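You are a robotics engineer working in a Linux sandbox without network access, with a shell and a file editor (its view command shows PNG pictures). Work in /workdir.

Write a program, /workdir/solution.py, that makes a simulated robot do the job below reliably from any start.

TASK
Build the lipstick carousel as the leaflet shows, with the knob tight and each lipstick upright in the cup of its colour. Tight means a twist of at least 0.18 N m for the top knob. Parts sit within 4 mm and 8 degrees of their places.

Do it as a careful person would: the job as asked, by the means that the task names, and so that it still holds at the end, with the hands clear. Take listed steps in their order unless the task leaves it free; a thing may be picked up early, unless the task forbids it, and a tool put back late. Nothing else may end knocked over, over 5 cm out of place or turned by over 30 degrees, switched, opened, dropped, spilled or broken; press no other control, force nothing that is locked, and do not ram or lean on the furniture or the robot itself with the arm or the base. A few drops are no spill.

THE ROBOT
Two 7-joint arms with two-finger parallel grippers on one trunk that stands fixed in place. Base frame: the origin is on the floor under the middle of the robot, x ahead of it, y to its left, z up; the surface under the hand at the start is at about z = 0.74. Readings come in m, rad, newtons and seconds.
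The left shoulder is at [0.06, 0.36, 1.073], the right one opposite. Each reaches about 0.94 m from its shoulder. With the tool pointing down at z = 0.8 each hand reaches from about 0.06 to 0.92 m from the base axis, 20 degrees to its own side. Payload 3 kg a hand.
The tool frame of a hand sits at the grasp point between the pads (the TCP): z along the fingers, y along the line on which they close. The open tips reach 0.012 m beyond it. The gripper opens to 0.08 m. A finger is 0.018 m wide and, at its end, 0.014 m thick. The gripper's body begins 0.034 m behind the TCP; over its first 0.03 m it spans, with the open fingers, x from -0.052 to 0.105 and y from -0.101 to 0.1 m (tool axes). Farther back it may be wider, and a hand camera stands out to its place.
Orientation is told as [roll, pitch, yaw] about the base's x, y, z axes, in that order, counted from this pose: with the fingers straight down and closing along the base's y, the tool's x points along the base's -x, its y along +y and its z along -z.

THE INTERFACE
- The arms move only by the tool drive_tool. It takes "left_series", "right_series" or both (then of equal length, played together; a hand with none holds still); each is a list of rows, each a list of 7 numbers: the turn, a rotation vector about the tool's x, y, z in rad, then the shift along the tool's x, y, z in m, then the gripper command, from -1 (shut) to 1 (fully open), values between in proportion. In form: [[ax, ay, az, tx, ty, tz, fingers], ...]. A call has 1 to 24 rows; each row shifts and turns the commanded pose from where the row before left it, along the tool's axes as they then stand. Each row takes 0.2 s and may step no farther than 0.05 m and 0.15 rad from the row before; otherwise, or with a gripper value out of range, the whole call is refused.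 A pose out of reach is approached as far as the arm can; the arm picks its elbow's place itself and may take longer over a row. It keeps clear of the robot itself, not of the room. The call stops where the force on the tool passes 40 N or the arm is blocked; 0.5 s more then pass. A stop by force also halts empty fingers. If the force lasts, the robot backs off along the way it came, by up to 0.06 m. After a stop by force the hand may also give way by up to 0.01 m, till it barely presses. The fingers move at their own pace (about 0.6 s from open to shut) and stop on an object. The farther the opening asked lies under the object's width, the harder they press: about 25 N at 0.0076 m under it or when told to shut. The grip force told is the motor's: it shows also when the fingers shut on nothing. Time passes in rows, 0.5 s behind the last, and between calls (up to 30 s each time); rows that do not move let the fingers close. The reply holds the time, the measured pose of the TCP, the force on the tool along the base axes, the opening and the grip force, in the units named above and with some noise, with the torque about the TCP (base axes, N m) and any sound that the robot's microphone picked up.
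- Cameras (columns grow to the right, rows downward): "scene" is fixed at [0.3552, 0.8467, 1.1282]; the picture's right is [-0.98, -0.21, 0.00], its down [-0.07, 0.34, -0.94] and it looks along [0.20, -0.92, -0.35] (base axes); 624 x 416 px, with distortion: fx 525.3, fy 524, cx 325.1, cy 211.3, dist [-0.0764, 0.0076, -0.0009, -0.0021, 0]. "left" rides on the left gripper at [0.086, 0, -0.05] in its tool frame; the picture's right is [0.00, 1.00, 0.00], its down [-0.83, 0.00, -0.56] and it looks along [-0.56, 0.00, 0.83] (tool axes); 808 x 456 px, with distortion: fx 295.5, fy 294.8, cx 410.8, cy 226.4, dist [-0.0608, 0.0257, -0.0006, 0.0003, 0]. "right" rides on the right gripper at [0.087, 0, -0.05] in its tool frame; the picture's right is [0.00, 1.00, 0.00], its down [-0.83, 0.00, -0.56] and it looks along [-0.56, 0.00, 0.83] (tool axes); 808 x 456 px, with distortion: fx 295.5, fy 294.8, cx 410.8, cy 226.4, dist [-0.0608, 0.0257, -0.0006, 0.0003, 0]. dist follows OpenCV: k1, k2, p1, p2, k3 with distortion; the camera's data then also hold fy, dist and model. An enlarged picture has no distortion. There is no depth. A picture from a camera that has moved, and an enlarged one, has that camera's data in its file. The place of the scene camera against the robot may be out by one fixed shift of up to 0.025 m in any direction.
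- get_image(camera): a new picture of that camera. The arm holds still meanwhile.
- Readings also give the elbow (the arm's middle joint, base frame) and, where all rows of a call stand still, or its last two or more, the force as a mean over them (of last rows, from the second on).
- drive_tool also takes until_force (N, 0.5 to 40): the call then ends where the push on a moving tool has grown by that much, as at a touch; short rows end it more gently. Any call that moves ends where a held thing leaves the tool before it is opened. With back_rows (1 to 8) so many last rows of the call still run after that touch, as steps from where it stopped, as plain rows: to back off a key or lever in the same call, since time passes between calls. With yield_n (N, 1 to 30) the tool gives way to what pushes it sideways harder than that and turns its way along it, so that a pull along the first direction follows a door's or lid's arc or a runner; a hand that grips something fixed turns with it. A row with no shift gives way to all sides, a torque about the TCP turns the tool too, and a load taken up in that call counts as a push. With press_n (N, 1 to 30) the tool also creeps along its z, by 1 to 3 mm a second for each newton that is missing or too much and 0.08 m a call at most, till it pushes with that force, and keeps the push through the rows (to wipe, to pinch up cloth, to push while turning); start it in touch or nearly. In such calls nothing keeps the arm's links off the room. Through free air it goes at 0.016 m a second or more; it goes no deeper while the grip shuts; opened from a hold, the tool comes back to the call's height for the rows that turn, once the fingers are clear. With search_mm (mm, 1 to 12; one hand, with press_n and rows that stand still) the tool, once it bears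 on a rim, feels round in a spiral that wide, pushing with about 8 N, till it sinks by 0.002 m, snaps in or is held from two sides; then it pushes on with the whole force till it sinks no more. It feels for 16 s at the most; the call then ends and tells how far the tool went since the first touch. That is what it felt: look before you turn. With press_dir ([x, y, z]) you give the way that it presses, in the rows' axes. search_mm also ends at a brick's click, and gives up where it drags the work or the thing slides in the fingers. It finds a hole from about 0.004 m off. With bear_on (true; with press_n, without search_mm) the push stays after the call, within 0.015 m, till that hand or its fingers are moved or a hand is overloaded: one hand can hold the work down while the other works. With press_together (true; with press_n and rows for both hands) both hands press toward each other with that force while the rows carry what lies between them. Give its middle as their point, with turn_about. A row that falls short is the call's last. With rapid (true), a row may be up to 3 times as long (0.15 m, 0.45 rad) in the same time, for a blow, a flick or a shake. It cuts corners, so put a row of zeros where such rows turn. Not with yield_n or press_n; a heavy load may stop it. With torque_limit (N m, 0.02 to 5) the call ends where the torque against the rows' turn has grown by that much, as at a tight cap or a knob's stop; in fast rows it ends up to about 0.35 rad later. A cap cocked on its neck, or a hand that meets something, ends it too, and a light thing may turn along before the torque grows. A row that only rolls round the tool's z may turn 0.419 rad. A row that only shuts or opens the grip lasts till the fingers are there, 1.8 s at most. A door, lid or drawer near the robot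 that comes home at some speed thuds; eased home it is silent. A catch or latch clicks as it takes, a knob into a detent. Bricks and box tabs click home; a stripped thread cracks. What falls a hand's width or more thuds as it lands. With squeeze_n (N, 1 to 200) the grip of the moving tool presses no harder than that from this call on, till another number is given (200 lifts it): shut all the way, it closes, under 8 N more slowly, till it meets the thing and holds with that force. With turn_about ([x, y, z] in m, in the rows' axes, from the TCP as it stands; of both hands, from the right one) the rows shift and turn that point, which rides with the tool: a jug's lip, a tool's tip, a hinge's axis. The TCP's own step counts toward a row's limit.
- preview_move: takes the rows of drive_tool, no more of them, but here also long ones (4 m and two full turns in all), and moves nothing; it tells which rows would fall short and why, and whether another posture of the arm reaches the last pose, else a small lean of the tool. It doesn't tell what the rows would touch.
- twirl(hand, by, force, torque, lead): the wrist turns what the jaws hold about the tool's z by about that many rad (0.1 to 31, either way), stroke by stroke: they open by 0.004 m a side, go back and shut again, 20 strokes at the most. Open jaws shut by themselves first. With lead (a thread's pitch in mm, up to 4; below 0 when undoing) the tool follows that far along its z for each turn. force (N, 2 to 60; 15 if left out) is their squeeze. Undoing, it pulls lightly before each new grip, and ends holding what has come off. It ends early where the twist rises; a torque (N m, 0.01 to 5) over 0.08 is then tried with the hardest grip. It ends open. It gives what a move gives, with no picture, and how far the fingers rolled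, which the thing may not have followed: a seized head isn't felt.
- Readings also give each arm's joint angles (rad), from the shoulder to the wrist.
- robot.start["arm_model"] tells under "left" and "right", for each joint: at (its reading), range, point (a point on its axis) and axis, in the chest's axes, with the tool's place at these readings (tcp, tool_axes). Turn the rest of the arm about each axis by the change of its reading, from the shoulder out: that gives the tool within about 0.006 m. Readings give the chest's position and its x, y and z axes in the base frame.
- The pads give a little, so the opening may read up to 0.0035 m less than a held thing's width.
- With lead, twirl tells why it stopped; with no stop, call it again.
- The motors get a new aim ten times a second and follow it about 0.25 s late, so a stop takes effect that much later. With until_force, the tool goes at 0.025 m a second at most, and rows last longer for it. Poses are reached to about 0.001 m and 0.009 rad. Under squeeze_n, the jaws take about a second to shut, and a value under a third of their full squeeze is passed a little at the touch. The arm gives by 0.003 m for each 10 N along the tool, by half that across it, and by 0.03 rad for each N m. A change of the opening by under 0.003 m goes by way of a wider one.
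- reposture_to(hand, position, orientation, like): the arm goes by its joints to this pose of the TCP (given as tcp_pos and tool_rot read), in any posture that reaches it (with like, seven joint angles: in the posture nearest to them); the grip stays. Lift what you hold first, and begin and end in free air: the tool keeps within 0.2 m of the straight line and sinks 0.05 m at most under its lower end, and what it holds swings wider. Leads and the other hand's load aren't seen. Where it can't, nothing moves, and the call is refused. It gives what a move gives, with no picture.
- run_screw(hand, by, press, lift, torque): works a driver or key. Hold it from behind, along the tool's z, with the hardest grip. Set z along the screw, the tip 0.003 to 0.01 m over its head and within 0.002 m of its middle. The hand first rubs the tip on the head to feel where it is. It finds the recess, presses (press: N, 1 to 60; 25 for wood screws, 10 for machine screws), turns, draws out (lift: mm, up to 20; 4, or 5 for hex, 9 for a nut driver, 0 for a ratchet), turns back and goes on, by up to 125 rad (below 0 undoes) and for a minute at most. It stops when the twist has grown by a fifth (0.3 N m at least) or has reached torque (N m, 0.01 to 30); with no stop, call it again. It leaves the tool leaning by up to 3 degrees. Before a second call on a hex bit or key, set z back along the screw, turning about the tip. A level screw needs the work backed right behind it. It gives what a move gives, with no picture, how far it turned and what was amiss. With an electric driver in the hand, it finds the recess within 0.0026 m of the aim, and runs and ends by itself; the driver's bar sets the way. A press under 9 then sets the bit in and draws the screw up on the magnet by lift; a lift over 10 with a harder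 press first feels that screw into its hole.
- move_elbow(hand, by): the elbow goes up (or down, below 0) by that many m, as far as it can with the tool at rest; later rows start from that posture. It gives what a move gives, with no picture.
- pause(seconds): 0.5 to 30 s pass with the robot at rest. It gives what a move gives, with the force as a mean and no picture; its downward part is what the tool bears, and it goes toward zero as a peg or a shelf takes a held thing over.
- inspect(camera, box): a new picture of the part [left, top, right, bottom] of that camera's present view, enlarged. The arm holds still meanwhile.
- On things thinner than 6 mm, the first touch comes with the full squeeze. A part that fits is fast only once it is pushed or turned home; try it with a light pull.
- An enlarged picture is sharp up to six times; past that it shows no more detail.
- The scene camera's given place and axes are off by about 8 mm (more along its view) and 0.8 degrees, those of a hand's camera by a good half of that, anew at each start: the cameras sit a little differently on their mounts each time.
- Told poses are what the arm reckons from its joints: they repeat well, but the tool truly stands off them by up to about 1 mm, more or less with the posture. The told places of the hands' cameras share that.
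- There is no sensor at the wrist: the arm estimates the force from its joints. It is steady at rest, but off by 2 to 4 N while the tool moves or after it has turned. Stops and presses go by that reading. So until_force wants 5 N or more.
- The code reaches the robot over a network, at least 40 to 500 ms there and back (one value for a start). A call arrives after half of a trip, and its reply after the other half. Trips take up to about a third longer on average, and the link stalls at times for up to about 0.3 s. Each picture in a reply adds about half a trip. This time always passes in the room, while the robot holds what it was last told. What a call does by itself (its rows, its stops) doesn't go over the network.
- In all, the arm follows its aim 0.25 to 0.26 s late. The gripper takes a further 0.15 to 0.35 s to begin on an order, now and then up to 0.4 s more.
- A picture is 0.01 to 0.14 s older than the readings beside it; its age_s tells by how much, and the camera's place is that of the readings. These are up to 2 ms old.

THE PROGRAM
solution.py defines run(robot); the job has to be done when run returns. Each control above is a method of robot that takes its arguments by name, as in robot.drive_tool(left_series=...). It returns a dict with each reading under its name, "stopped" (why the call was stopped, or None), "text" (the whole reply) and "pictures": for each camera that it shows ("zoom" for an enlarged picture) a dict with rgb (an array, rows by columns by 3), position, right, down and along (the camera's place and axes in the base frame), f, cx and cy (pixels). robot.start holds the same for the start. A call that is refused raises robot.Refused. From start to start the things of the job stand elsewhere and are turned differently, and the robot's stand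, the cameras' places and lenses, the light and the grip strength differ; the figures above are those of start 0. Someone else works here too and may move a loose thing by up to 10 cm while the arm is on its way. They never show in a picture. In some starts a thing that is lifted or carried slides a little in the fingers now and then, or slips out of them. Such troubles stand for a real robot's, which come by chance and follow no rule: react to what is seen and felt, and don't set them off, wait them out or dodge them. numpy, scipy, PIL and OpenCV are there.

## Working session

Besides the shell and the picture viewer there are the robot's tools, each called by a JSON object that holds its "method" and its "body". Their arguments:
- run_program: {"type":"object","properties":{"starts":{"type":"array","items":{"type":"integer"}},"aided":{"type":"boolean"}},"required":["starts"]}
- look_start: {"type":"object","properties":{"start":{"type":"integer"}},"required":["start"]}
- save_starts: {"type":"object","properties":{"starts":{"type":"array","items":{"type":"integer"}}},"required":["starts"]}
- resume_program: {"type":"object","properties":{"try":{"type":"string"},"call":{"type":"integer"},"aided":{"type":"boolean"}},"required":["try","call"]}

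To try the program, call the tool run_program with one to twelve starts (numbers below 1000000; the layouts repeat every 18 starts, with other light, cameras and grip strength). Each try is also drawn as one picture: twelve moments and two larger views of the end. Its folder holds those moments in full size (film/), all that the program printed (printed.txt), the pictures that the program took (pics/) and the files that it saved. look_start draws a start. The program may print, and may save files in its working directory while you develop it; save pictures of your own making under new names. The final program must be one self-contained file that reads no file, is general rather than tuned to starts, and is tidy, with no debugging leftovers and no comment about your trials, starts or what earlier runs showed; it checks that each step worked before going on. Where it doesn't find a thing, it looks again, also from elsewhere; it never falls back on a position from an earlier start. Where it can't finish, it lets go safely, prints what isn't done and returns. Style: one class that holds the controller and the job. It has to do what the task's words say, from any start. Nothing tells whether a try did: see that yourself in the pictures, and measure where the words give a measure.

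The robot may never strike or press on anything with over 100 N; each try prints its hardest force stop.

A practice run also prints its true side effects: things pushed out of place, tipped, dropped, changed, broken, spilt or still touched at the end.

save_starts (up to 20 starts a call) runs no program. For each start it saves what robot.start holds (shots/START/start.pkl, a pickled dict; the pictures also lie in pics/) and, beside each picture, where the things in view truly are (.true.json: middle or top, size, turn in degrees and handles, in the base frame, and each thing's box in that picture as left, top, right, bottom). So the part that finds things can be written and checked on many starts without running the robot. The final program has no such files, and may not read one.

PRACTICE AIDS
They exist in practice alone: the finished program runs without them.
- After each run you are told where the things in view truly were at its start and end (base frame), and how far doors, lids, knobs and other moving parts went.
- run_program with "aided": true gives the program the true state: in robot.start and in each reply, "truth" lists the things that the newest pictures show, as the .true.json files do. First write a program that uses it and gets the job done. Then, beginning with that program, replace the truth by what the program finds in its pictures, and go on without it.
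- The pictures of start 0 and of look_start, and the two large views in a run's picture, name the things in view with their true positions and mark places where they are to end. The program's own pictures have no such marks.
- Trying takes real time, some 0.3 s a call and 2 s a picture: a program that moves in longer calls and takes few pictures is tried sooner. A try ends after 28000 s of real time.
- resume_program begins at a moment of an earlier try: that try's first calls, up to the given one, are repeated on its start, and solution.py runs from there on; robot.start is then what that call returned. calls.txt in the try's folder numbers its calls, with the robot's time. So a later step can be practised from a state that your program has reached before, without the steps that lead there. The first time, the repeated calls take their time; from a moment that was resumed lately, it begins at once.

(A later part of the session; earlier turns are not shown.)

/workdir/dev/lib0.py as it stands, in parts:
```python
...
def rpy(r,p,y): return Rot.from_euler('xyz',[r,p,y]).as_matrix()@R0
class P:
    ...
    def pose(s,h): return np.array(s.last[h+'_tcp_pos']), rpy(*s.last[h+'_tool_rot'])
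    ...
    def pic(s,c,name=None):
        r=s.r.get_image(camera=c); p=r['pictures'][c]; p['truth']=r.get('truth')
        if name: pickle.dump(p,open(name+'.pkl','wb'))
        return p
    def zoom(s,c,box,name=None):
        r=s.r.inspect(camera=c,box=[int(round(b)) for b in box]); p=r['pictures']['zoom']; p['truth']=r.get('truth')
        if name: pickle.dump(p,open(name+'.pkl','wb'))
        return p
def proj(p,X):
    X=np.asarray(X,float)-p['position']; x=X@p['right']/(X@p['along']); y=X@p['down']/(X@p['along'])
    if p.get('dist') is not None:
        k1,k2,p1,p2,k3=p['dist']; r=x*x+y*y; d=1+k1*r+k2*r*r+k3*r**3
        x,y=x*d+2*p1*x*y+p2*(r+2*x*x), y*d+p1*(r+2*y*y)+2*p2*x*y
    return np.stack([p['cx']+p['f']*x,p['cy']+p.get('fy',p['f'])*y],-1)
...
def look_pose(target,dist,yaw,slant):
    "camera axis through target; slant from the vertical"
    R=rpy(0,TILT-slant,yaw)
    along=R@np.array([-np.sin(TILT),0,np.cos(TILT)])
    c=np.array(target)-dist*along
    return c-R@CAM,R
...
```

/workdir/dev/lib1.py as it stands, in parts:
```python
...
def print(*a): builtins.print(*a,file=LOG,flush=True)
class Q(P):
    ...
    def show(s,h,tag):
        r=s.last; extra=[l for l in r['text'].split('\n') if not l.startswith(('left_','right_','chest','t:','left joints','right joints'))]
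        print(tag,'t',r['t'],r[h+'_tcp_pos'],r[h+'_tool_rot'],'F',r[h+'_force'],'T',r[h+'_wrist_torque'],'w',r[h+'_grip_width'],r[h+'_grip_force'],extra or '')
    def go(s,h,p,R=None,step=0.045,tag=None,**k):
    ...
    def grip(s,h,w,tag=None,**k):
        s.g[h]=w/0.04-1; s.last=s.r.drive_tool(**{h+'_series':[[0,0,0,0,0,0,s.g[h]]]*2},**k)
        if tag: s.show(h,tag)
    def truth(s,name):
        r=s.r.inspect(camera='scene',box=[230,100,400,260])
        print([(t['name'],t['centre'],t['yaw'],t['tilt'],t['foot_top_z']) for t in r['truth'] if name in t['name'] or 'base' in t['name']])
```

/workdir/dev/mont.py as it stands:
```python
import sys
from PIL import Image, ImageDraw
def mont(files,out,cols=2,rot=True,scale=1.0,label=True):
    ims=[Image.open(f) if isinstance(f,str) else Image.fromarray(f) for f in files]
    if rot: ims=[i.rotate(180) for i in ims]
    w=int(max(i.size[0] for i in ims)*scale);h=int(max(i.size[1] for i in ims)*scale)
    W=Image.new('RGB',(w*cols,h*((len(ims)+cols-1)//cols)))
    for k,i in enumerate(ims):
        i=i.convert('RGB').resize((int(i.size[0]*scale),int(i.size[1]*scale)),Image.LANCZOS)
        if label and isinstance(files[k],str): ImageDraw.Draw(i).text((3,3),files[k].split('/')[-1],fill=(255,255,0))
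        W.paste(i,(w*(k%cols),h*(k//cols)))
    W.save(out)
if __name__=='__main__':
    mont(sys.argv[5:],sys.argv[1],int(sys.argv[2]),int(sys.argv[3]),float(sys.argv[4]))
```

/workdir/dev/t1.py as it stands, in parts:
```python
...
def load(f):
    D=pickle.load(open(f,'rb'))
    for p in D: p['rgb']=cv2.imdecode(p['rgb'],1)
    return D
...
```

View /workdir/my/a.png

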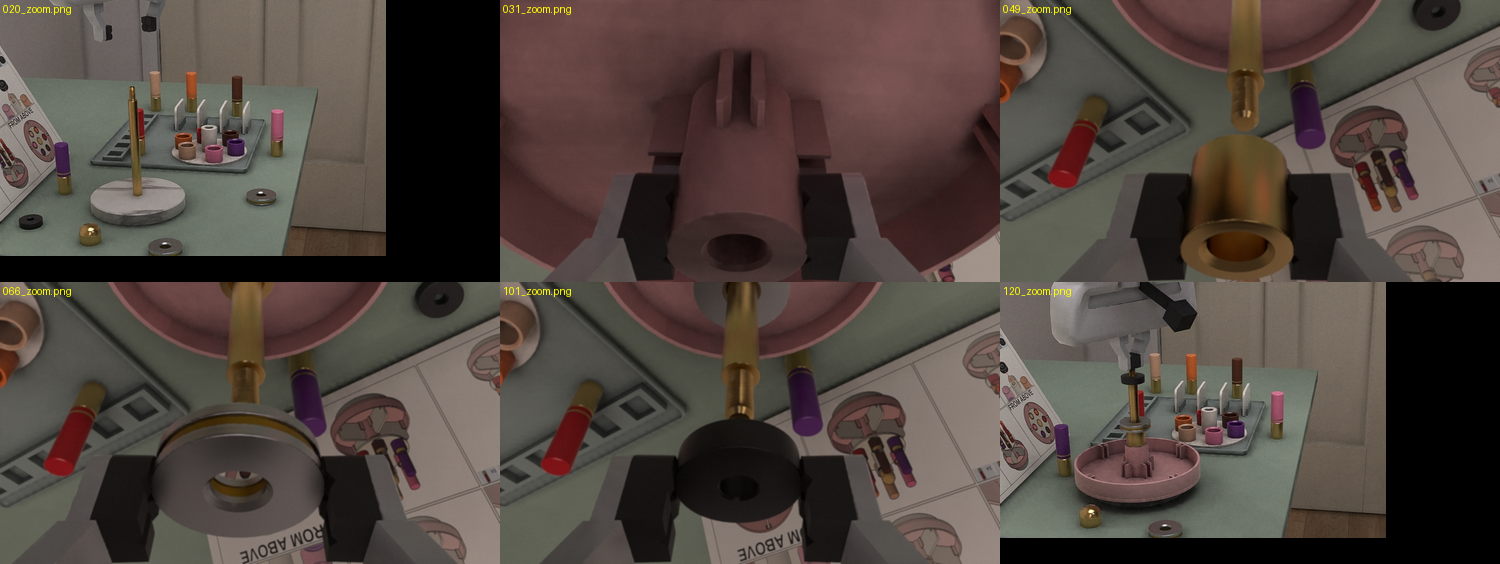

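```bash
cd /workdir; P=runs/007_start18/film; python3 dev/mont.py my/a.png 2 0 1 $P/00_0s.png $P/10_140s.png
```

```text
(no output)
```

View /workdir/my/a.png

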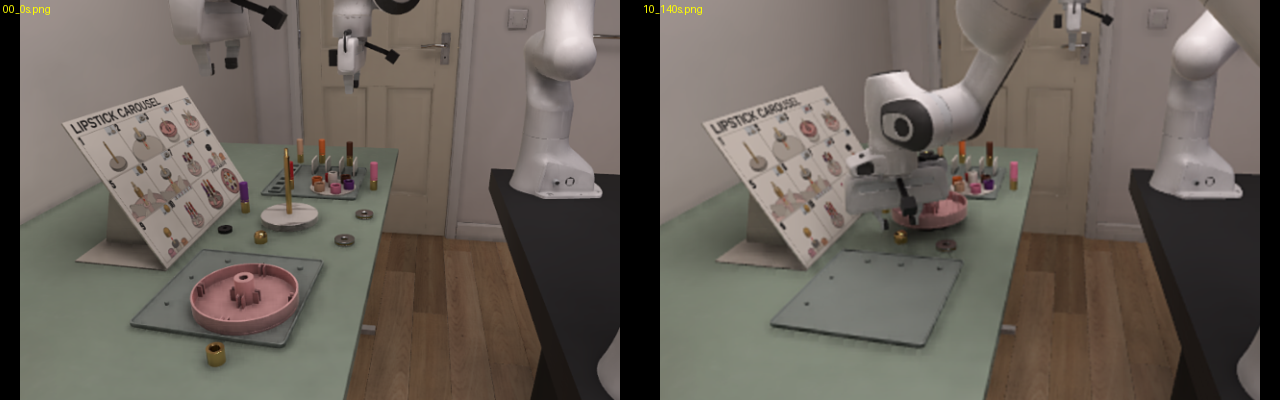

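```bash
cd /workdir; cat dev/lib0.py dev/lib1.py - > solution.py <<'E'
def run(robot):
    s=Q(robot); h='left'; B=np.array([0.6424,-0.0587]); xy=[0.6717,0.051]
    s.go(h,[*B,0.98]); s.grip(h,0.045); s.go(h,[*xy,0.98],rpy(0,0,-1.83))
    s.go(h,[*xy,0.79]); s.go(h,[*xy,0.7535],step=0.005,until_force=8,tag='down'); s.grip(h,0,'shut')
    s.go(h,[*xy,0.98]); s.go(h,[*B,0.98],rpy(0,0,0.5)); s.go(h,[*B,0.925]); s.zoom(h,[300,200,520,400])
    s.go(h,[*B,0.90],step=0.002,until_force=6,tag='on stud'); s.zoom(h,[300,200,520,400])
    for i in range(4):
        s.last=robot.twirl(hand=h,by=20,force=15,torque=0.25,lead=1.25); s.show(h,'twirl'); s.truth('pink t')
        if 'twist' in s.last['text'] or s.last['stopped']: break
    s.zoom(h,[300,200,520,400])
E
```

```text
(no output)
```

{"method": "resume_program", "body": {"try": "007_start18", "call": 96, "aided": true}}

```text
start 18: the program ran to its end; ended at 430 s after 21 calls; force stops 0; side effects: none; picture: runs/008_start18/film.png
truly, at the start (base frame, m): carousel base middle [0.641, -0.056, 0.822], turned -89.0 degrees; divider middle [0.543, -0.38, 0.766], turned -90.0 degrees; divider middle [0.581, -0.38, 0.766], turned -90.0 degrees; divider middle [0.619, -0.38, 0.766], turned -90.0 degrees; divider middle [0.657, -0.38, 0.766], turned -90.0 degrees; new red lipstick middle [0.689, -0.237, 0.781], turned 163.0 degrees; new orange lipstick middle [0.658, -0.484, 0.776], turned -57.0 degrees; new beige lipstick middle [0.725, -0.48, 0.776], turned 178.0 degrees; new pink lipstick middle [0.481, -0.275, 0.776], turned 79.0 degrees; new purple lipstick middle [0.754, -0.086, 0.776], turned -95.0 degrees; new brown lipstick middle [0.572, -0.469, 0.776], turned -8.0 degrees; thrust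 bearing middle [0.505, 0.031, 0.744], turned 25.0 degrees; large pink turntable middle [0.621, 0.268, 0.768], turned -92.0 degrees; spacer sleeve middle [0.614, 0.397, 0.751], turned 169.0 degrees; thrust bearing middle [0.483, -0.101, 0.744], turned -105.0 degrees; small cream turntable middle [0.583, -0.258, 0.766], turned -70.0 degrees
truly, at the end (base frame, m): carousel base middle [0.635, -0.054, 0.822], turned -147.0 degrees; divider middle [0.543, -0.38, 0.766], turned -90.0 degrees; divider middle [0.581, -0.38, 0.766], turned -90.0 degrees; divider middle [0.619, -0.38, 0.766], turned -90.0 degrees; divider middle [0.657, -0.38, 0.766], turned -90.0 degrees; new red lipstick middle [0.689, -0.237, 0.781], turned 163.0 degrees; new orange lipstick middle [0.658, -0.484, 0.776], turned -57.0 degrees; new beige lipstick middle [0.725, -0.48, 0.776], turned 178.0 degrees; new pink lipstick middle [0.481, -0.275, 0.776], turned 79.0 degrees; new purple lipstick middle [0.754, -0.086, 0.776], turned -95.0 degrees; new brown lipstick middle [0.572, -0.469, 0.776], turned -8.0 degrees; thrust bearing middle [0.574, 0.065, 0.744], turned 20.0 degrees; large pink turntable middle [0.636, -0.053, 0.78], turned -179.0 degrees; spacer sleeve middle [0.636, -0.053, 0.814], turned 173.0 degrees; thrust bearing middle [0.636, -0.053, 0.83], turned -157.0 degrees; small cream turntable middle [0.583, -0.258, 0.766], turned -70.0 degrees
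```

```bash
cd /workdir; cat runs/008*/log.txt; tail -4 runs/008*/calls.txt; P=$(ls -d runs/008*)/pics; python3 dev/mont.py my/a.png 3 0 0.62 $(ls $P/*zoom.png)
```

```text
down t 159.5 [0.6715, 0.0514, 0.7527] [-0.003, 0.0, -1.829] F [-0.7, 0.1, -0.2] T [-0.01, -0.17, 0.24] w 0.0447 0.1 
shut t 161.1 [0.6715, 0.0514, 0.7527] [-0.003, 0.0, -1.829] F [-0.8, 0.1, -0.4] T [-0.04, -0.21, 0.26] w 0.0253 36.9 
on stud t 170.2 [0.642, -0.0579, 0.9147] [-0.003, 0.004, 0.501] F [-0.3, -1.0, -2.0] T [-0.08, -0.02, 0.18] w 0.0252 37.0 ["stopped in row 6 (left hand): the force on the tool changed by as much as was asked; the commanded pose now lies on the row's line, as far along as the tool got"]
twirl t 236.1 [0.6418, -0.0583, 0.9106] [-0.01, 0.002, 2.489] F [1.9, -7.8, -0.9] T [0.87, -0.03, -0.14] w 0.04 0.1 ['fingers rolled: 20.001', 'strokes: 7']
[('carousel base', [0.641, -0.058, 0.822], -91.0, 0, [0.74, 0.904]), ('large pink turntable', [0.641, -0.058, 0.78], -127.0, 0, [0.757, 0.803])]
twirl t 299.5 [0.6415, -0.0564, 0.9071] [-0.009, 0.012, 1.955] F [1.6, -6.3, 0.0] T [0.97, -0.11, -0.2] w 0.0389 0.0 ['fingers rolled: 16.232', 'strokes: 6']
[('carousel base', [0.642, -0.057, 0.822], -96.0, 0, [0.74, 0.904]), ('large pink turntable', [0.642, -0.057, 0.78], -133.0, 0, [0.757, 0.803])]
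twirl t 363.4 [0.639, -0.054, 0.9074] [0.0, 0.019, 2.895] F [0.7, -7.4, -1.4] T [1.06, -0.22, -0.3] w 0.0389 0.0 ['fingers rolled: 5.533', 'strokes: 8']
[('carousel base', [0.64, -0.054, 0.822], -18.0, 0, [0.74, 0.904]), ('large pink turntable', [0.64, -0.054, 0.78], -54.0, 0, [0.757, 0.803])]
twirl t 429.9 [0.6364, -0.0558, 0.9084] [-0.004, 0.012, 2.024] F [1.0, -6.7, -1.2] T [0.89, -0.29, -0.15] w 0.0392 0.2 ['fingers rolled: 16.581', 'strokes: 6']
[('carousel base', [0.635, -0.054, 0.822], -147.0, 0, [0.74, 0.904]), ('large pink turntable', [0.636, -0.053, 0.78], -179.0, 0, [0.757, 0.803])]
114 363.5 s inspect
115 429.9 s twirl
116 430.0 s inspect
117 430.2 s inspect
```

View /workdir/my/a.png

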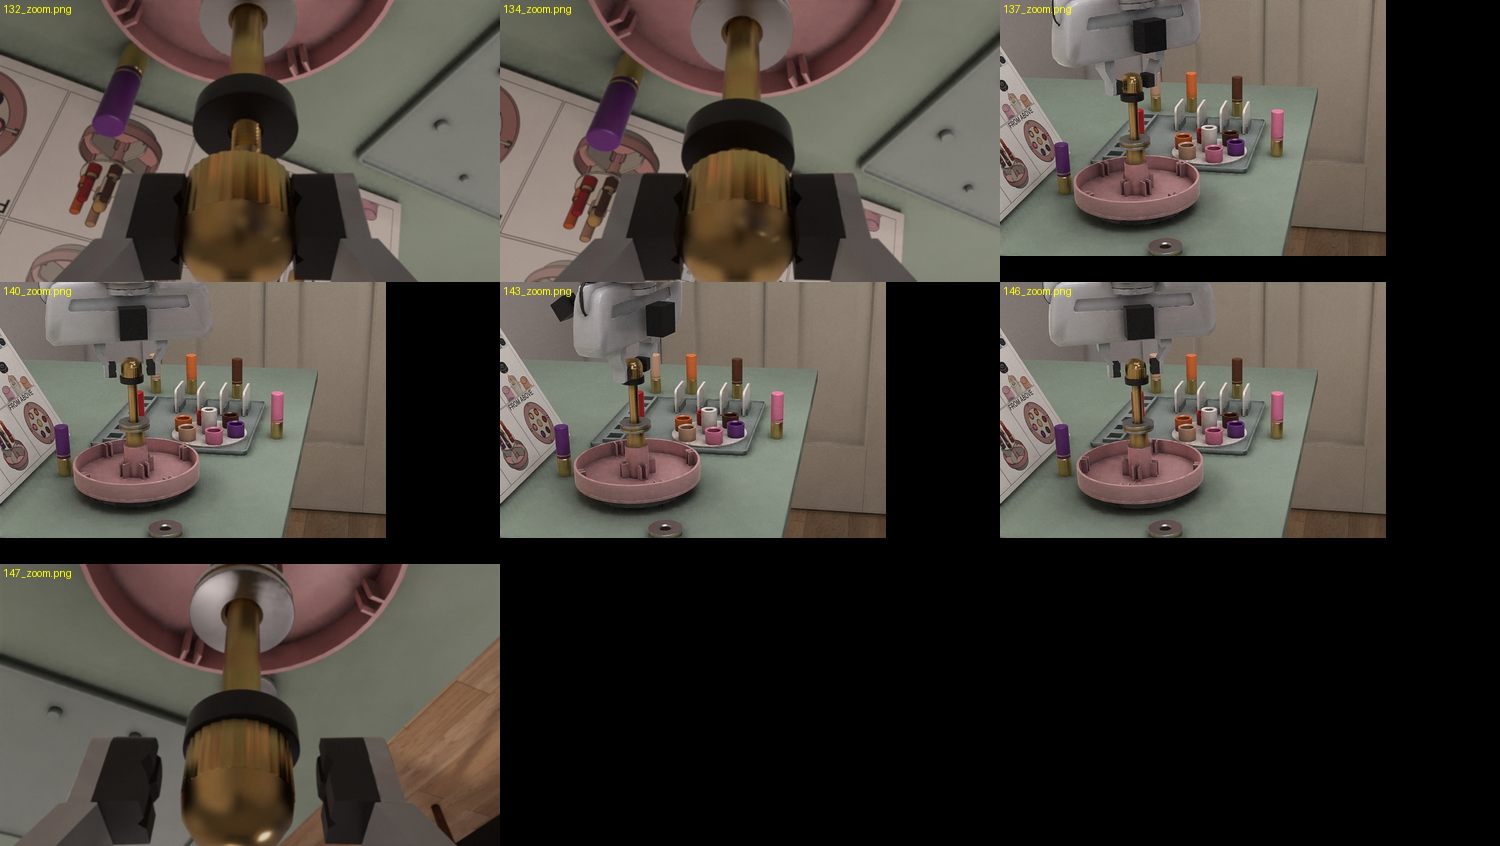

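```bash
cd /workdir; cat dev/lib0.py dev/lib1.py - > solution.py <<'E'
def run(robot):
    s=Q(robot); h='left'; B=np.array([0.6364,-0.0557])
    s.grip(h,0.045); s.go(h,[*B,0.95]); s.go(h,[*B,0.95],rpy(0,0,1.0)); s.go(h,[*B,0.909],tag='there')
    def turn(n,a,tag,rows=3,**k):
        out=[]
        for i in range(n):
            s.last=robot.drive_tool(left_series=[[0,0,a/rows,0,0,0,s.g[h]]]*rows+[[0,0,0,0,0,0,s.g[h]]]*3,**k)
            r=s.last; out.append((r['left_wrist_torque'][2],r['left_force'][2],r['left_tool_rot'][2],r['left_tcp_pos'][2]))
            if r['stopped'] or 'crack' in r['text']: s.show(h,'stop')
        print(tag,out); s.show(h,'')
    turn(4,0.1,'free+'); turn(4,-0.1,'free-')
    s.grip(h,0,'shut',squeeze_n=200); s.truth('xx')
    turn(5,0.06,'held+'); s.truth('xx')
    turn(4,0.06,'press8',press_n=8); s.truth('xx')
    turn(4,0.06,'press15',press_n=15); s.truth('xx')
    turn(4,0.06,'press25',press_n=25); s.truth('xx')
    s.zoom(h,[300,200,520,400])
    turn(10,-0.06,'undo press15',press_n=15); s.truth('xx')
E
```

```text
(no output)
```

{"method": "resume_program", "body": {"try": "008_start18", "call": 117, "aided": true}}

```text
start 18: the program ran to its end; ended at 493 s after 47 calls; force stops 0; side effects: ca knob is still touched; picture: runs/009_start18/film.png
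truly, at the start (base frame, m): carousel base middle [0.641, -0.056, 0.822], turned -89.0 degrees; divider middle [0.543, -0.38, 0.766], turned -90.0 degrees; divider middle [0.581, -0.38, 0.766], turned -90.0 degrees; divider middle [0.619, -0.38, 0.766], turned -90.0 degrees; divider middle [0.657, -0.38, 0.766], turned -90.0 degrees; new red lipstick middle [0.689, -0.237, 0.781], turned 163.0 degrees; new orange lipstick middle [0.658, -0.484, 0.776], turned -57.0 degrees; new beige lipstick middle [0.725, -0.48, 0.776], turned 178.0 degrees; new pink lipstick middle [0.481, -0.275, 0.776], turned 79.0 degrees; new purple lipstick middle [0.754, -0.086, 0.776], turned -95.0 degrees; new brown lipstick middle [0.572, -0.469, 0.776], turned -8.0 degrees; thrust bearing middle [0.505, 0.031, 0.744], turned 25.0 degrees; large pink turntable middle [0.621, 0.268, 0.768], turned -92.0 degrees; spacer sleeve middle [0.614, 0.397, 0.751], turned 169.0 degrees; thrust bearing middle [0.483, -0.101, 0.744], turned -105.0 degrees; small cream turntable middle [0.583, -0.258, 0.766], turned -70.0 degrees
truly, at the end (base frame, m): carousel base middle [0.636, -0.053, 0.822], turned -153.0 degrees; divider middle [0.543, -0.38, 0.766], turned -90.0 degrees; divider middle [0.581, -0.38, 0.766], turned -90.0 degrees; divider middle [0.619, -0.38, 0.766], turned -90.0 degrees; divider middle [0.657, -0.38, 0.766], turned -90.0 degrees; new red lipstick middle [0.689, -0.237, 0.781], turned 163.0 degrees; new orange lipstick middle [0.658, -0.484, 0.776], turned -57.0 degrees; new beige lipstick middle [0.725, -0.48, 0.776], turned 178.0 degrees; new pink lipstick middle [0.481, -0.275, 0.776], turned 79.0 degrees; new purple lipstick middle [0.754, -0.086, 0.776], turned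 -95.0 degrees; new brown lipstick middle [0.572, -0.469, 0.776], turned -8.0 degrees; thrust bearing middle [0.574, 0.065, 0.744], turned 20.0 degrees; large pink turntable middle [0.636, -0.053, 0.78], turned 174.0 degrees; spacer sleeve middle [0.636, -0.053, 0.814], turned 166.0 degrees; thrust bearing middle [0.636, -0.053, 0.83], turned -164.0 degrees; small cream turntable middle [0.583, -0.258, 0.766], turned -70.0 degrees
```

```bash
cd /workdir; cat runs/009*/log.txt
```

```text
there t 435.3 [0.6353, -0.0568, 0.91] [-0.009, 0.004, 1.448] F [0.4, -5.5, -0.1] T [0.85, -0.14, -0.22] w 0.0452 0.1 
free+ [(-0.14, -0.7, 1.448, 0.909), (-0.17, -0.8, 1.448, 0.909), (-0.15, -0.7, 1.448, 0.909), (-0.14, -0.7, 1.448, 0.909)]
 t 442.7 [0.6364, -0.0562, 0.909] [-0.007, 0.004, 1.448] F [1.2, -5.3, -0.7] T [0.83, 0.1, -0.14] w 0.0452 0.1 
free- [(-0.2, -1.3, 1.546, 0.9092), (-0.1, -1.2, 1.646, 0.9089), (-0.18, -1.8, 1.74, 0.9091), (-0.2, -2.0, 1.845, 0.909)]
 t 450.1 [0.6366, -0.0557, 0.909] [-0.005, 0.0, 1.845] F [1.0, -6.3, -2.0] T [0.82, -0.17, -0.2] w 0.0452 0.0 
shut t 451.6 [0.6359, -0.0559, 0.9089] [-0.007, 0.002, 1.845] F [0.7, -6.1, -2.2] T [0.8, -0.05, -0.18] w 0.0261 36.9 
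[('carousel base', [0.635, -0.054, 0.822], -147.0, 0, [0.74, 0.904])]
held+ [(-0.08, -2.3, 1.789, 0.9088), (0.02, -2.1, 1.728, 0.9087), (-0.15, -2.4, 1.664, 0.9088), (0.12, -1.6, 1.605, 0.9088), (-0.02, -1.4, 1.548, 0.9088)]
 t 461.1 [0.6361, -0.0559, 0.9088] [-0.001, 0.003, 1.548] F [0.8, -4.7, -1.4] T [0.66, -0.15, -0.02] w 0.0259 35.2 
[('carousel base', [0.636, -0.053, 0.822], -155.0, 0, [0.74, 0.904])]
press8 [(-0.09, 7.7, 1.485, 0.9085), (-0.07, 7.9, 1.438, 0.9084), (-0.34, 6.7, 1.438, 0.9083), (-0.31, 6.7, 1.44, 0.9083)]
 t 466.1 [0.6359, -0.0564, 0.9083] [-0.007, 0.005, 1.44] F [2.4, -6.6, 6.7] T [0.82, 0.05, -0.31] w 0.0251 32.8 ['left hand out of reach, approached as far as the arm can: row 1 (row 1: joint 7 at its end (1 is at the shoulder); short by 0.0 m and 0.017 rad)']
[('carousel base', [0.636, -0.053, 0.822], -154.0, 0, [0.74, 0.904])]
press15 [(-0.34, 6.8, 1.44, 0.9083), (-0.35, 7.0, 1.441, 0.9083), (-0.31, 7.1, 1.441, 0.9083), (-0.28, 7.0, 1.441, 0.9083)]
 t 469.7 [0.6359, -0.0564, 0.9083] [-0.007, 0.005, 1.441] F [2.4, -6.5, 7.0] T [0.75, 0.11, -0.28] w 0.0251 33.3 ['left hand out of reach, approached as far as the arm can: row 1 (row 1: joint 7 at its end (1 is at the shoulder); short by 0.0 m and 0.017 rad)']
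[('carousel base', [0.636, -0.053, 0.822], -154.0, 0, [0.74, 0.904])]
press25 [(-0.28, 6.9, 1.441, 0.9083), (-0.28, 6.7, 1.441, 0.9082), (-0.26, 6.8, 1.441, 0.9082), (-0.28, 7.1, 1.441, 0.9082)]
 t 473.3 [0.6359, -0.0563, 0.9082] [-0.007, 0.005, 1.441] F [2.1, -6.1, 7.1] T [0.67, 0.07, -0.28] w 0.0251 33.9 ['left hand out of reach, approached as far as the arm can: row 1 (row 1: joint 7 at its end (1 is at the shoulder); short by 0.0 m and 0.017 rad)']
[('carousel base', [0.636, -0.053, 0.822], -154.0, 0, [0.74, 0.904])]
undo press15 [(-0.5, 14.7, 1.49, 0.908), (-0.53, 14.9, 1.548, 0.9078), (-0.52, 15.5, 1.609, 0.9078), (-0.58, 14.9, 1.67, 0.9078), (-0.49, 14.9, 1.731, 0.9078), (-0.38, 15.0, 1.793, 0.9078), (-0.43, 14.1, 1.85, 0.9078), (-0.28, 14.0, 1.913, 0.9078), (-0.18, 13.6, 1.974, 0.9078), (-0.29, 13.7, 2.04, 0.9078)]
 t 492.2 [0.637, -0.0558, 0.9078] [-0.006, 0.009, 2.04] F [1.5, -4.0, 13.7] T [0.79, 0.14, -0.29] w 0.0259 35.9 
[('carousel base', [0.636, -0.053, 0.822], -153.0, 0, [0.74, 0.904])]
```

```bash
cd /workdir; cat dev/lib0.py dev/lib1.py - > solution.py <<'E'
def run(robot):
    s=Q(robot); D=[]
    def keep(h,p,tag): 
        p['hand']=h; p['tag']=tag; p['tcp']=s.pose(h); p['width']=s.last[h+'_grip_width']; p['rgb']=cv2.imencode('.png',p['rgb'])[1]; D.append(p)
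    s.go('right',[0.35,-0.52,1.06],rpy(0,0,0))
    for h,m in (('left',1),('right',-1)):
        for x,y,d,yaw,sl in [(0.74,0.36,0.38,0,0.45),(0.60,0.27,0.42,-1.5,0.6),(0.72,0.0,0.44,-0.4,0.7),(0.48,0.02,0.36,-0.2,0.35),(0.58,0.22,0.40,1.2,0.5),(0.46,0.36,0.36,0,0.3)]:
            p,R=look_pose([x,m*y,0.74],d,m*yaw,sl)
            s.go(h,p,R,tag='v'); keep(h,s.pic(h),'survey')
    pickle.dump(D,open('D.pkl','wb'))
E
```

```text
(no output)
```

{"method": "run_program", "body": {"starts": [2,4,7,14,16,1005], "aided": true}}

```text
start 2: the program ran to its end; ended at 39 s after 25 calls; force stops 0; side effects: none; picture: runs/010_start2/film.png
truly, at the start (base frame, m): carousel base middle [0.468, 0.11, 0.822], turned 83.0 degrees; divider middle [0.393, -0.23, 0.766], turned -90.0 degrees; divider middle [0.431, -0.23, 0.766], turned -90.0 degrees; divider middle [0.469, -0.23, 0.766], turned -90.0 degrees; divider middle [0.507, -0.23, 0.766], turned -90.0 degrees; new red lipstick middle [0.32, -0.307, 0.776], turned 102.0 degrees; new orange lipstick middle [0.389, 0.24, 0.776], turned -22.0 degrees; new beige lipstick middle [0.542, -0.354, 0.776], turned -119.0 degrees; new pink lipstick middle [0.622, 0.012, 0.776], turned -98.0 degrees; new purple lipstick middle [0.617, 0.239, 0.776], turned 80.0 degrees; new brown lipstick middle [0.368, 0.035, 0.776], turned -108.0 degrees; thrust bearing middle [0.557, 0.254, 0.744], turned -99.0 degrees; large pink turntable middle [0.466, 0.428, 0.768], turned -92.0 degrees; spacer sleeve middle [0.327, 0.396, 0.751], turned -55.0 degrees; thrust bearing middle [0.364, 0.102, 0.744], turned 90.0 degrees; small cream turntable middle [0.468, -0.113, 0.766], turned -101.0 degrees
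truly, at the end (base frame, m): carousel base middle [0.468, 0.11, 0.822], turned 83.0 degrees; divider middle [0.393, -0.23, 0.766], turned -90.0 degrees; divider middle [0.431, -0.23, 0.766], turned -90.0 degrees; divider middle [0.469, -0.23, 0.766], turned -90.0 degrees; divider middle [0.507, -0.23, 0.766], turned -90.0 degrees; new red lipstick middle [0.32, -0.307, 0.776], turned 102.0 degrees; new orange lipstick middle [0.389, 0.24, 0.776], turned -22.0 degrees; new beige lipstick middle [0.542, -0.354, 0.776], turned -119.0 degrees; new pink lipstick middle [0.622, 0.012, 0.776], turned -98.0 degrees; new purple lipstick middle [0.617, 0.239, 0.776], turned 80.0 degrees; new brown lipstick middle [0.368, 0.035, 0.776], turned -108.0 degrees; thrust bearing middle [0.557, 0.254, 0.744], turned -99.0 degrees; large pink turntable middle [0.466, 0.428, 0.768], turned -92.0 degrees; spacer sleeve middle [0.327, 0.396, 0.751], turned -55.0 degrees; thrust bearing middle [0.364, 0.102, 0.744], turned 90.0 degrees; small cream turntable middle [0.468, -0.113, 0.766], turned -101.0 degrees

start 4: the program ran to its end; ended at 37 s after 25 calls; force stops 0; side effects: none; picture: runs/010_start4/film.png
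truly, at the start (base frame, m): carousel base middle [0.509, 0.062, 0.822], turned -98.0 degrees; divider middle [0.493, -0.28, 0.766], turned -90.0 degrees; divider middle [0.531, -0.28, 0.766], turned -90.0 degrees; divider middle [0.569, -0.28, 0.766], turned -90.0 degrees; divider middle [0.607, -0.28, 0.766], turned -90.0 degrees; new red lipstick middle [0.44, -0.396, 0.776], turned 156.0 degrees; new orange lipstick middle [0.683, 0.198, 0.776], turned -87.0 degrees; new beige lipstick middle [0.838, -0.342, 0.776], turned -39.0 degrees; new pink lipstick middle [0.82, -0.191, 0.776], turned 119.0 degrees; new purple lipstick middle [0.647, 0.134, 0.776], turned 99.0 degrees; new brown lipstick middle [0.599, -0.04, 0.776], turned 63.0 degrees; thrust bearing middle [0.831, 0.332, 0.744], turned -43.0 degrees; large pink turntable middle [0.581, 0.353, 0.768], turned 17.0 degrees; spacer sleeve middle [0.436, 0.294, 0.751], turned -173.0 degrees; thrust bearing middle [0.702, 0.131, 0.744], turned -10.0 degrees; small cream turntable middle [0.567, -0.166, 0.766], turned -95.0 degrees
truly, at the end (base frame, m): carousel base middle [0.509, 0.062, 0.822], turned -98.0 degrees; divider middle [0.493, -0.28, 0.766], turned -90.0 degrees; divider middle [0.531, -0.28, 0.766], turned -90.0 degrees; divider middle [0.569, -0.28, 0.766], turned -90.0 degrees; divider middle [0.607, -0.28, 0.766], turned -90.0 degrees; new red lipstick middle [0.44, -0.396, 0.776], turned 156.0 degrees; new orange lipstick middle [0.683, 0.198, 0.776], turned -87.0 degrees; new beige lipstick middle [0.838, -0.342, 0.776], turned -39.0 degrees; new pink lipstick middle [0.82, -0.191, 0.776], turned 119.0 degrees; new purple lipstick middle [0.647, 0.134, 0.776], turned 99.0 degrees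; new brown lipstick middle [0.599, -0.04, 0.776], turned 63.0 degrees; thrust bearing middle [0.831, 0.332, 0.744], turned -43.0 degrees; large pink turntable middle [0.581, 0.353, 0.768], turned 17.0 degrees; spacer sleeve middle [0.436, 0.294, 0.751], turned -173.0 degrees; thrust bearing middle [0.702, 0.131, 0.744], turned -10.0 degrees; small cream turntable middle [0.567, -0.166, 0.766], turned -95.0 degrees

start 7: the program ran to its end; ended at 32 s after 25 calls; force stops 0; side effects: none; picture: runs/010_start7/film.png
truly, at the start (base frame, m): carousel base middle [0.545, 0.075, 0.822], turned 67.0 degrees; divider middle [0.45, -0.237, 0.766], turned -86.0 degrees; divider middle [0.488, -0.235, 0.766], turned -86.0 degrees; divider middle [0.526, -0.232, 0.766], turned -86.0 degrees; divider middle [0.564, -0.23, 0.766], turned -86.0 degrees; new red lipstick middle [0.604, -0.264, 0.781], turned 94.0 degrees; new orange lipstick middle [0.535, -0.344, 0.776], turned -78.0 degrees; new beige lipstick middle [0.612, -0.354, 0.776], turned -117.0 degrees; new pink lipstick middle [0.434, 0.085, 0.776], turned -97.0 degrees; new purple lipstick middle [0.66, 0.088, 0.776], turned 160.0 degrees; new brown lipstick middle [0.748, -0.181, 0.776], turned -33.0 degrees; thrust bearing middle [0.371, 0.372, 0.744], turned 152.0 degrees; large pink turntable middle [0.505, 0.43, 0.768], turned -90.0 degrees; spacer sleeve middle [0.673, 0.291, 0.751], turned -173.0 degrees; thrust bearing middle [0.386, 0.178, 0.744], turned -8.0 degrees; small cream turntable middle [0.48, -0.128, 0.766], turned -83.0 degrees
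truly, at the end (base frame, m): carousel base middle [0.545, 0.075, 0.822], turned 67.0 degrees; divider middle [0.45, -0.237, 0.766], turned -86.0 degrees; divider middle [0.488, -0.235, 0.766], turned -86.0 degrees; divider middle [0.526, -0.232, 0.766], turned -86.0 degrees; divider middle [0.564, -0.23, 0.766], turned -86.0 degrees; new red lipstick middle [0.604, -0.264, 0.781], turned 94.0 degrees; new orange lipstick middle [0.535, -0.344, 0.776], turned -78.0 degrees; new beige lipstick middle [0.612, -0.354, 0.776], turned -117.0 degrees; new pink lipstick middle [0.434, 0.085, 0.776], turned -97.0 degrees; new purple lipstick middle [0.66, 0.088, 0.776], turned 160.0 degrees; new brown lipstick middle [0.748, -0.181, 0.776], turned -33.0 degrees; thrust bearing middle [0.371, 0.372, 0.744], turned 152.0 degrees; large pink turntable middle [0.505, 0.43, 0.768], turned -90.0 degrees; spacer sleeve middle [0.673, 0.291, 0.751], turned -173.0 degrees; thrust bearing middle [0.386, 0.178, 0.744], turned -8.0 degrees; small cream turntable middle [0.48, -0.128, 0.766], turned -83.0 degrees

start 14: the program ran to its end; ended at 33 s after 25 calls; force stops 0; side effects: none; picture: runs/010_start14/film.png
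truly, at the start (base frame, m): carousel base middle [0.651, 0.04, 0.822], turned 169.0 degrees; divider middle [0.543, -0.33, 0.766], turned -90.0 degrees; divider middle [0.581, -0.33, 0.766], turned -90.0 degrees; divider middle [0.619, -0.33, 0.766], turned -90.0 degrees; divider middle [0.657, -0.33, 0.766], turned -90.0 degrees; new red lipstick middle [0.771, 0.044, 0.776], turned 125.0 degrees; new orange lipstick middle [0.539, -0.054, 0.776], turned -59.0 degrees; new beige lipstick middle [0.826, -0.233, 0.776], turned 42.0 degrees; new pink lipstick middle [0.681, -0.422, 0.776], turned -166.0 degrees; new purple lipstick middle [0.462, -0.109, 0.776], turned -63.0 degrees; new brown lipstick middle [0.646, -0.085, 0.776], turned -121.0 degrees; thrust bearing middle [0.501, 0.013, 0.744], turned 28.0 degrees; large pink turntable middle [0.599, 0.348, 0.768], turned -90.0 degrees; spacer sleeve middle [0.52, 0.102, 0.751], turned -84.0 degrees; thrust bearing middle [0.843, 0.308, 0.744], turned 55.0 degrees; small cream turntable middle [0.583, -0.208, 0.766], turned -70.0 degrees
truly, at the end (base frame, m): carousel base middle [0.651, 0.04, 0.822], turned 169.0 degrees; divider middle [0.543, -0.33, 0.766], turned -90.0 degrees; divider middle [0.581, -0.33, 0.766], turned -90.0 degrees; divider middle [0.619, -0.33, 0.766], turned -90.0 degrees; divider middle [0.657, -0.33, 0.766], turned -90.0 degrees; new red lipstick middle [0.771, 0.044, 0.776], turned 125.0 degrees; new orange lipstick middle [0.539, -0.054, 0.776], turned -59.0 degrees; new beige lipstick middle [0.826, -0.233, 0.776], turned 42.0 degrees; new pink lipstick middle [0.681, -0.422, 0.776], turned -166.0 degrees; new purple lipstick middle [0.462, -0.109, 0.776], turned -63.0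 degrees; new brown lipstick middle [0.646, -0.085, 0.776], turned -121.0 degrees; thrust bearing middle [0.501, 0.013, 0.744], turned 28.0 degrees; large pink turntable middle [0.599, 0.348, 0.768], turned -90.0 degrees; spacer sleeve middle [0.52, 0.102, 0.751], turned -84.0 degrees; thrust bearing middle [0.843, 0.308, 0.744], turned 55.0 degrees; small cream turntable middle [0.583, -0.208, 0.766], turned -70.0 degrees

start 16: the program crashed; ended at 0 s after 1 calls; force stops 0; side effects: none; picture: runs/010_start16/film.png
truly, at the start (base frame, m): carousel base middle [0.595, 0.022, 0.822], turned 36.0 degrees; divider middle [0.443, -0.33, 0.766], turned -90.0 degrees; divider middle [0.481, -0.33, 0.766], turned -90.0 degrees; divider middle [0.519, -0.33, 0.766], turned -90.0 degrees; divider middle [0.557, -0.33, 0.766], turned -90.0 degrees; new red lipstick middle [0.488, -0.188, 0.781], turned 145.0 degrees; new orange lipstick middle [0.491, -0.268, 0.781], turned 73.0 degrees; new beige lipstick middle [0.699, -0.445, 0.776], turned -6.0 degrees; new pink lipstick middle [0.374, -0.24, 0.776], turned -91.0 degrees; new purple lipstick middle [0.374, -0.331, 0.776], turned -89.0 degrees; new brown lipstick middle [0.586, -0.154, 0.781], turned -17.0 degrees; thrust bearing middle [0.44, 0.018, 0.744], turned -60.0 degrees; large pink turntable middle [0.505, 0.33, 0.768], turned -90.0 degrees; spacer sleeve middle [0.638, 0.272, 0.756], turned -120.0 degrees; thrust bearing middle [0.456, 0.149, 0.744], turned 35.0 degrees; small cream turntable middle [0.553, -0.477, 0.761], turned 170.0 degrees
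truly, at the end (base frame, m): carousel base middle [0.595, 0.022, 0.822], turned 36.0 degrees; divider middle [0.443, -0.33, 0.766], turned -90.0 degrees; divider middle [0.481, -0.33, 0.766], turned -90.0 degrees; divider middle [0.519, -0.33, 0.766], turned -90.0 degrees; divider middle [0.557, -0.33, 0.766], turned -90.0 degrees; new red lipstick middle [0.488, -0.188, 0.781], turned 145.0 degrees; new orange lipstick middle [0.491, -0.268, 0.781], turned 73.0 degrees; new beige lipstick middle [0.699, -0.445, 0.776], turned -6.0 degrees; new pink lipstick middle [0.374, -0.24, 0.776], turned -91.0 degrees; new purple lipstick middle [0.374, -0.331, 0.776], turned -89.0 degrees; new brown lipstick middle [0.586, -0.154, 0.781], turned -17.0 degrees; thrust bearing middle [0.44, 0.018, 0.744], turned -60.0 degrees; large pink turntable middle [0.505, 0.33, 0.768], turned -90.0 degrees; spacer sleeve middle [0.638, 0.272, 0.756], turned -120.0 degrees; thrust bearing middle [0.456, 0.149, 0.744], turned 35.0 degrees; small cream turntable middle [0.553, -0.477, 0.761], turned 170.0 degrees
Traceback (most recent call last):
  File "solution.py", line 81, in run
    s.go('right',[0.35,-0.52,1.06],rpy(0,0,0))
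    ~~~~^^^^^^^^^^^^^^^^^^^^^^^^^^^^^^^^^^^^^^
  File "solution.py", line 66, in go
    s.last=s.r.drive_tool(**{h+'_series':rows[i:i+24]},**k)
           ~~~~~~~~~~~~~~^^^^^^^^^^^^^^^^^^^^^^^^^^^^^^^^^^
Refused: 1.0025 is not a number from -1 to 1

start 1005: the program ran to its end; ended at 37 s after 25 calls; force stops 0; side effects: none; picture: runs/010_start1005/film.png
truly, at the start (base frame, m): carousel base middle [0.292, -0.098, 0.822], turned -106.0 degrees; divider middle [0.343, -0.38, 0.766], turned -90.0 degrees; divider middle [0.381, -0.38, 0.766], turned -90.0 degrees; divider middle [0.419, -0.38, 0.766], turned -90.0 degrees; divider middle [0.457, -0.38, 0.766], turned -90.0 degrees; new red lipstick middle [0.288, -0.398, 0.776], turned 72.0 degrees; new orange lipstick middle [0.524, -0.113, 0.776], turned 162.0 degrees; new beige lipstick middle [0.481, -0.135, 0.776], turned 107.0 degrees; new pink lipstick middle [0.436, -0.16, 0.776], turned 110.0 degrees; new purple lipstick middle [0.622, -0.409, 0.776], turned 154.0 degrees; new brown lipstick middle [0.281, -0.49, 0.776], turned 88.0 degrees; thrust bearing middle [0.297, 0.086, 0.744], turned 67.0 degrees; large pink turntable middle [0.422, 0.302, 0.768], turned -87.0 degrees; spacer sleeve middle [0.671, 0.194, 0.751], turned 177.0 degrees; thrust bearing middle [0.531, 0.015, 0.744], turned 136.0 degrees; small cream turntable middle [0.378, -0.49, 0.761], turned 6.0 degrees
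truly, at the end (base frame, m): carousel base middle [0.292, -0.098, 0.822], turned -106.0 degrees; divider middle [0.343, -0.38, 0.766], turned -90.0 degrees; divider middle [0.381, -0.38, 0.766], turned -90.0 degrees; divider middle [0.419, -0.38, 0.766], turned -90.0 degrees; divider middle [0.457, -0.38, 0.766], turned -90.0 degrees; new red lipstick middle [0.288, -0.398, 0.776], turned 72.0 degrees; new orange lipstick middle [0.524, -0.113, 0.776], turned 162.0 degrees; new beige lipstick middle [0.481, -0.135, 0.776], turned 107.0 degrees; new pink lipstick middle [0.436, -0.16, 0.776], turned 110.0 degrees; new purple lipstick middle [0.622, -0.409, 0.776], turned 154.0 degrees; new brown lipstick middle [0.281, -0.49, 0.776], turned 88.0 degrees; thrust bearing middle [0.297, 0.086, 0.744], turned 67.0 degrees; large pink turntable middle [0.422, 0.302, 0.768], turned -87.0 degrees; spacer sleeve middle [0.671, 0.194, 0.751], turned 177.0 degrees; thrust bearing middle [0.531, 0.015, 0.744], turned 136.0 degrees; small cream turntable middle [0.378, -0.49, 0.761], turned 6.0 degrees
```

```bash
cd /workdir; ls -la --time-style=full-iso runs/01*/D.pkl; cut -c1-100 runs/010*/log.txt | head -12; grep -l reach runs/01*/log.txt
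```

```text
-rw-r--r-- 1 agent agent 5763876 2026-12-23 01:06:04.537850406 +0000 runs/010_start1005/D.pkl
-rw-r--r-- 1 agent agent 5946400 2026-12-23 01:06:02.033850287 +0000 runs/010_start14/D.pkl
-rw-r--r-- 1 agent agent 6205836 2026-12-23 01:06:04.879032110 +0000 runs/010_start2/D.pkl
-rw-r--r-- 1 agent agent 6364219 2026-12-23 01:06:34.745851850 +0000 runs/010_start4/D.pkl
-rw-r--r-- 1 agent agent 6117452 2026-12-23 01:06:29.097851580 +0000 runs/010_start7/D.pkl
v t 3.8 [0.6537, 0.3605, 1.0205] [-0.002, 0.145, -0.002] F [-0.8, 0.3, -1.4] T [0.01, -0.01, -0.09] 
v t 7.2 [0.5894, 0.4201, 1.0374] [0.003, 0.0, -1.505] F [1.0, 0.2, -3.3] T [0.05, 0.37, -0.34] w 0.0
v t 9.9 [0.5429, 0.0747, 1.0357] [0.0, -0.099, -0.394] F [1.0, 2.4, -0.4] T [-0.12, 0.46, -0.04] w 0
v t 11.6 [0.429, 0.0311, 1.0085] [0.0, 0.244, -0.196] F [-0.7, -0.1, -0.9] T [0.14, 0.13, 0.05] w 0.
v t 15.0 [0.5401, 0.1174, 1.0322] [0.003, 0.099, 1.199] F [-0.9, -1.3, 1.9] T [0.27, -0.42, 0.22] w 
v t 17.9 [0.4218, 0.3602, 1.0106] [-0.007, 0.297, -0.004] F [1.3, 0.1, -0.9] T [0.21, 0.17, 0.1] w 0
v t 21.4 [0.6525, -0.3611, 1.0206] [0.0, 0.147, -0.004] F [1.2, 2.5, 2.1] T [-0.35, -0.05, 0.08] w 0
v t 25.5 [0.5897, -0.4198, 1.037] [0.0, -0.003, 1.499] F [0.8, 0.9, 1.2] T [-0.26, -0.07, 0.15] w 0.
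v t 28.2 [0.5433, -0.0748, 1.035] [-0.003, -0.101, 0.393] F [-0.4, -0.8, 0.9] T [-0.1, -0.34, 0.08] 
v t 30.0 [0.4289, -0.0306, 1.008] [-0.005, 0.243, 0.203] F [0.6, 1.5, 2.4] T [-0.1, -0.07, 0.23] w 0
v t 33.3 [0.5399, -0.1168, 1.0329] [-0.002, 0.098, -1.208] F [0.8, 0.2, 1.2] T [-0.09, 0.12, -0.13] 
v t 36.3 [0.4213, -0.3602, 1.0101] [0.002, 0.299, 0.003] F [0.0, 1.6, 2.5] T [-0.3, -0.05, 0.16] w 0
```

```bash
cd /workdir
python3 - <<'E'
import sys; sys.path.insert(0,'dev')
from t1 import *
from mont import mont
ims=[]
y,x=np.meshgrid(np.arange(0.65,-0.65,-0.0016),np.arange(1.0,0.2,-0.0016))
for s in (7,14,1005):
    D=load(f'runs/010_start{s}/D.pkl')
    for k in (3,9):
        p=D[k]; uv=proj(p,np.dstack([x,y,0*x+0.745])).astype(np.float32)
        ims.append(cv2.remap(p['rgb'],uv[...,0],uv[...,1],1))
mont(ims,'my/a.png',2,0,1)
E
```

```text
(no output)
```

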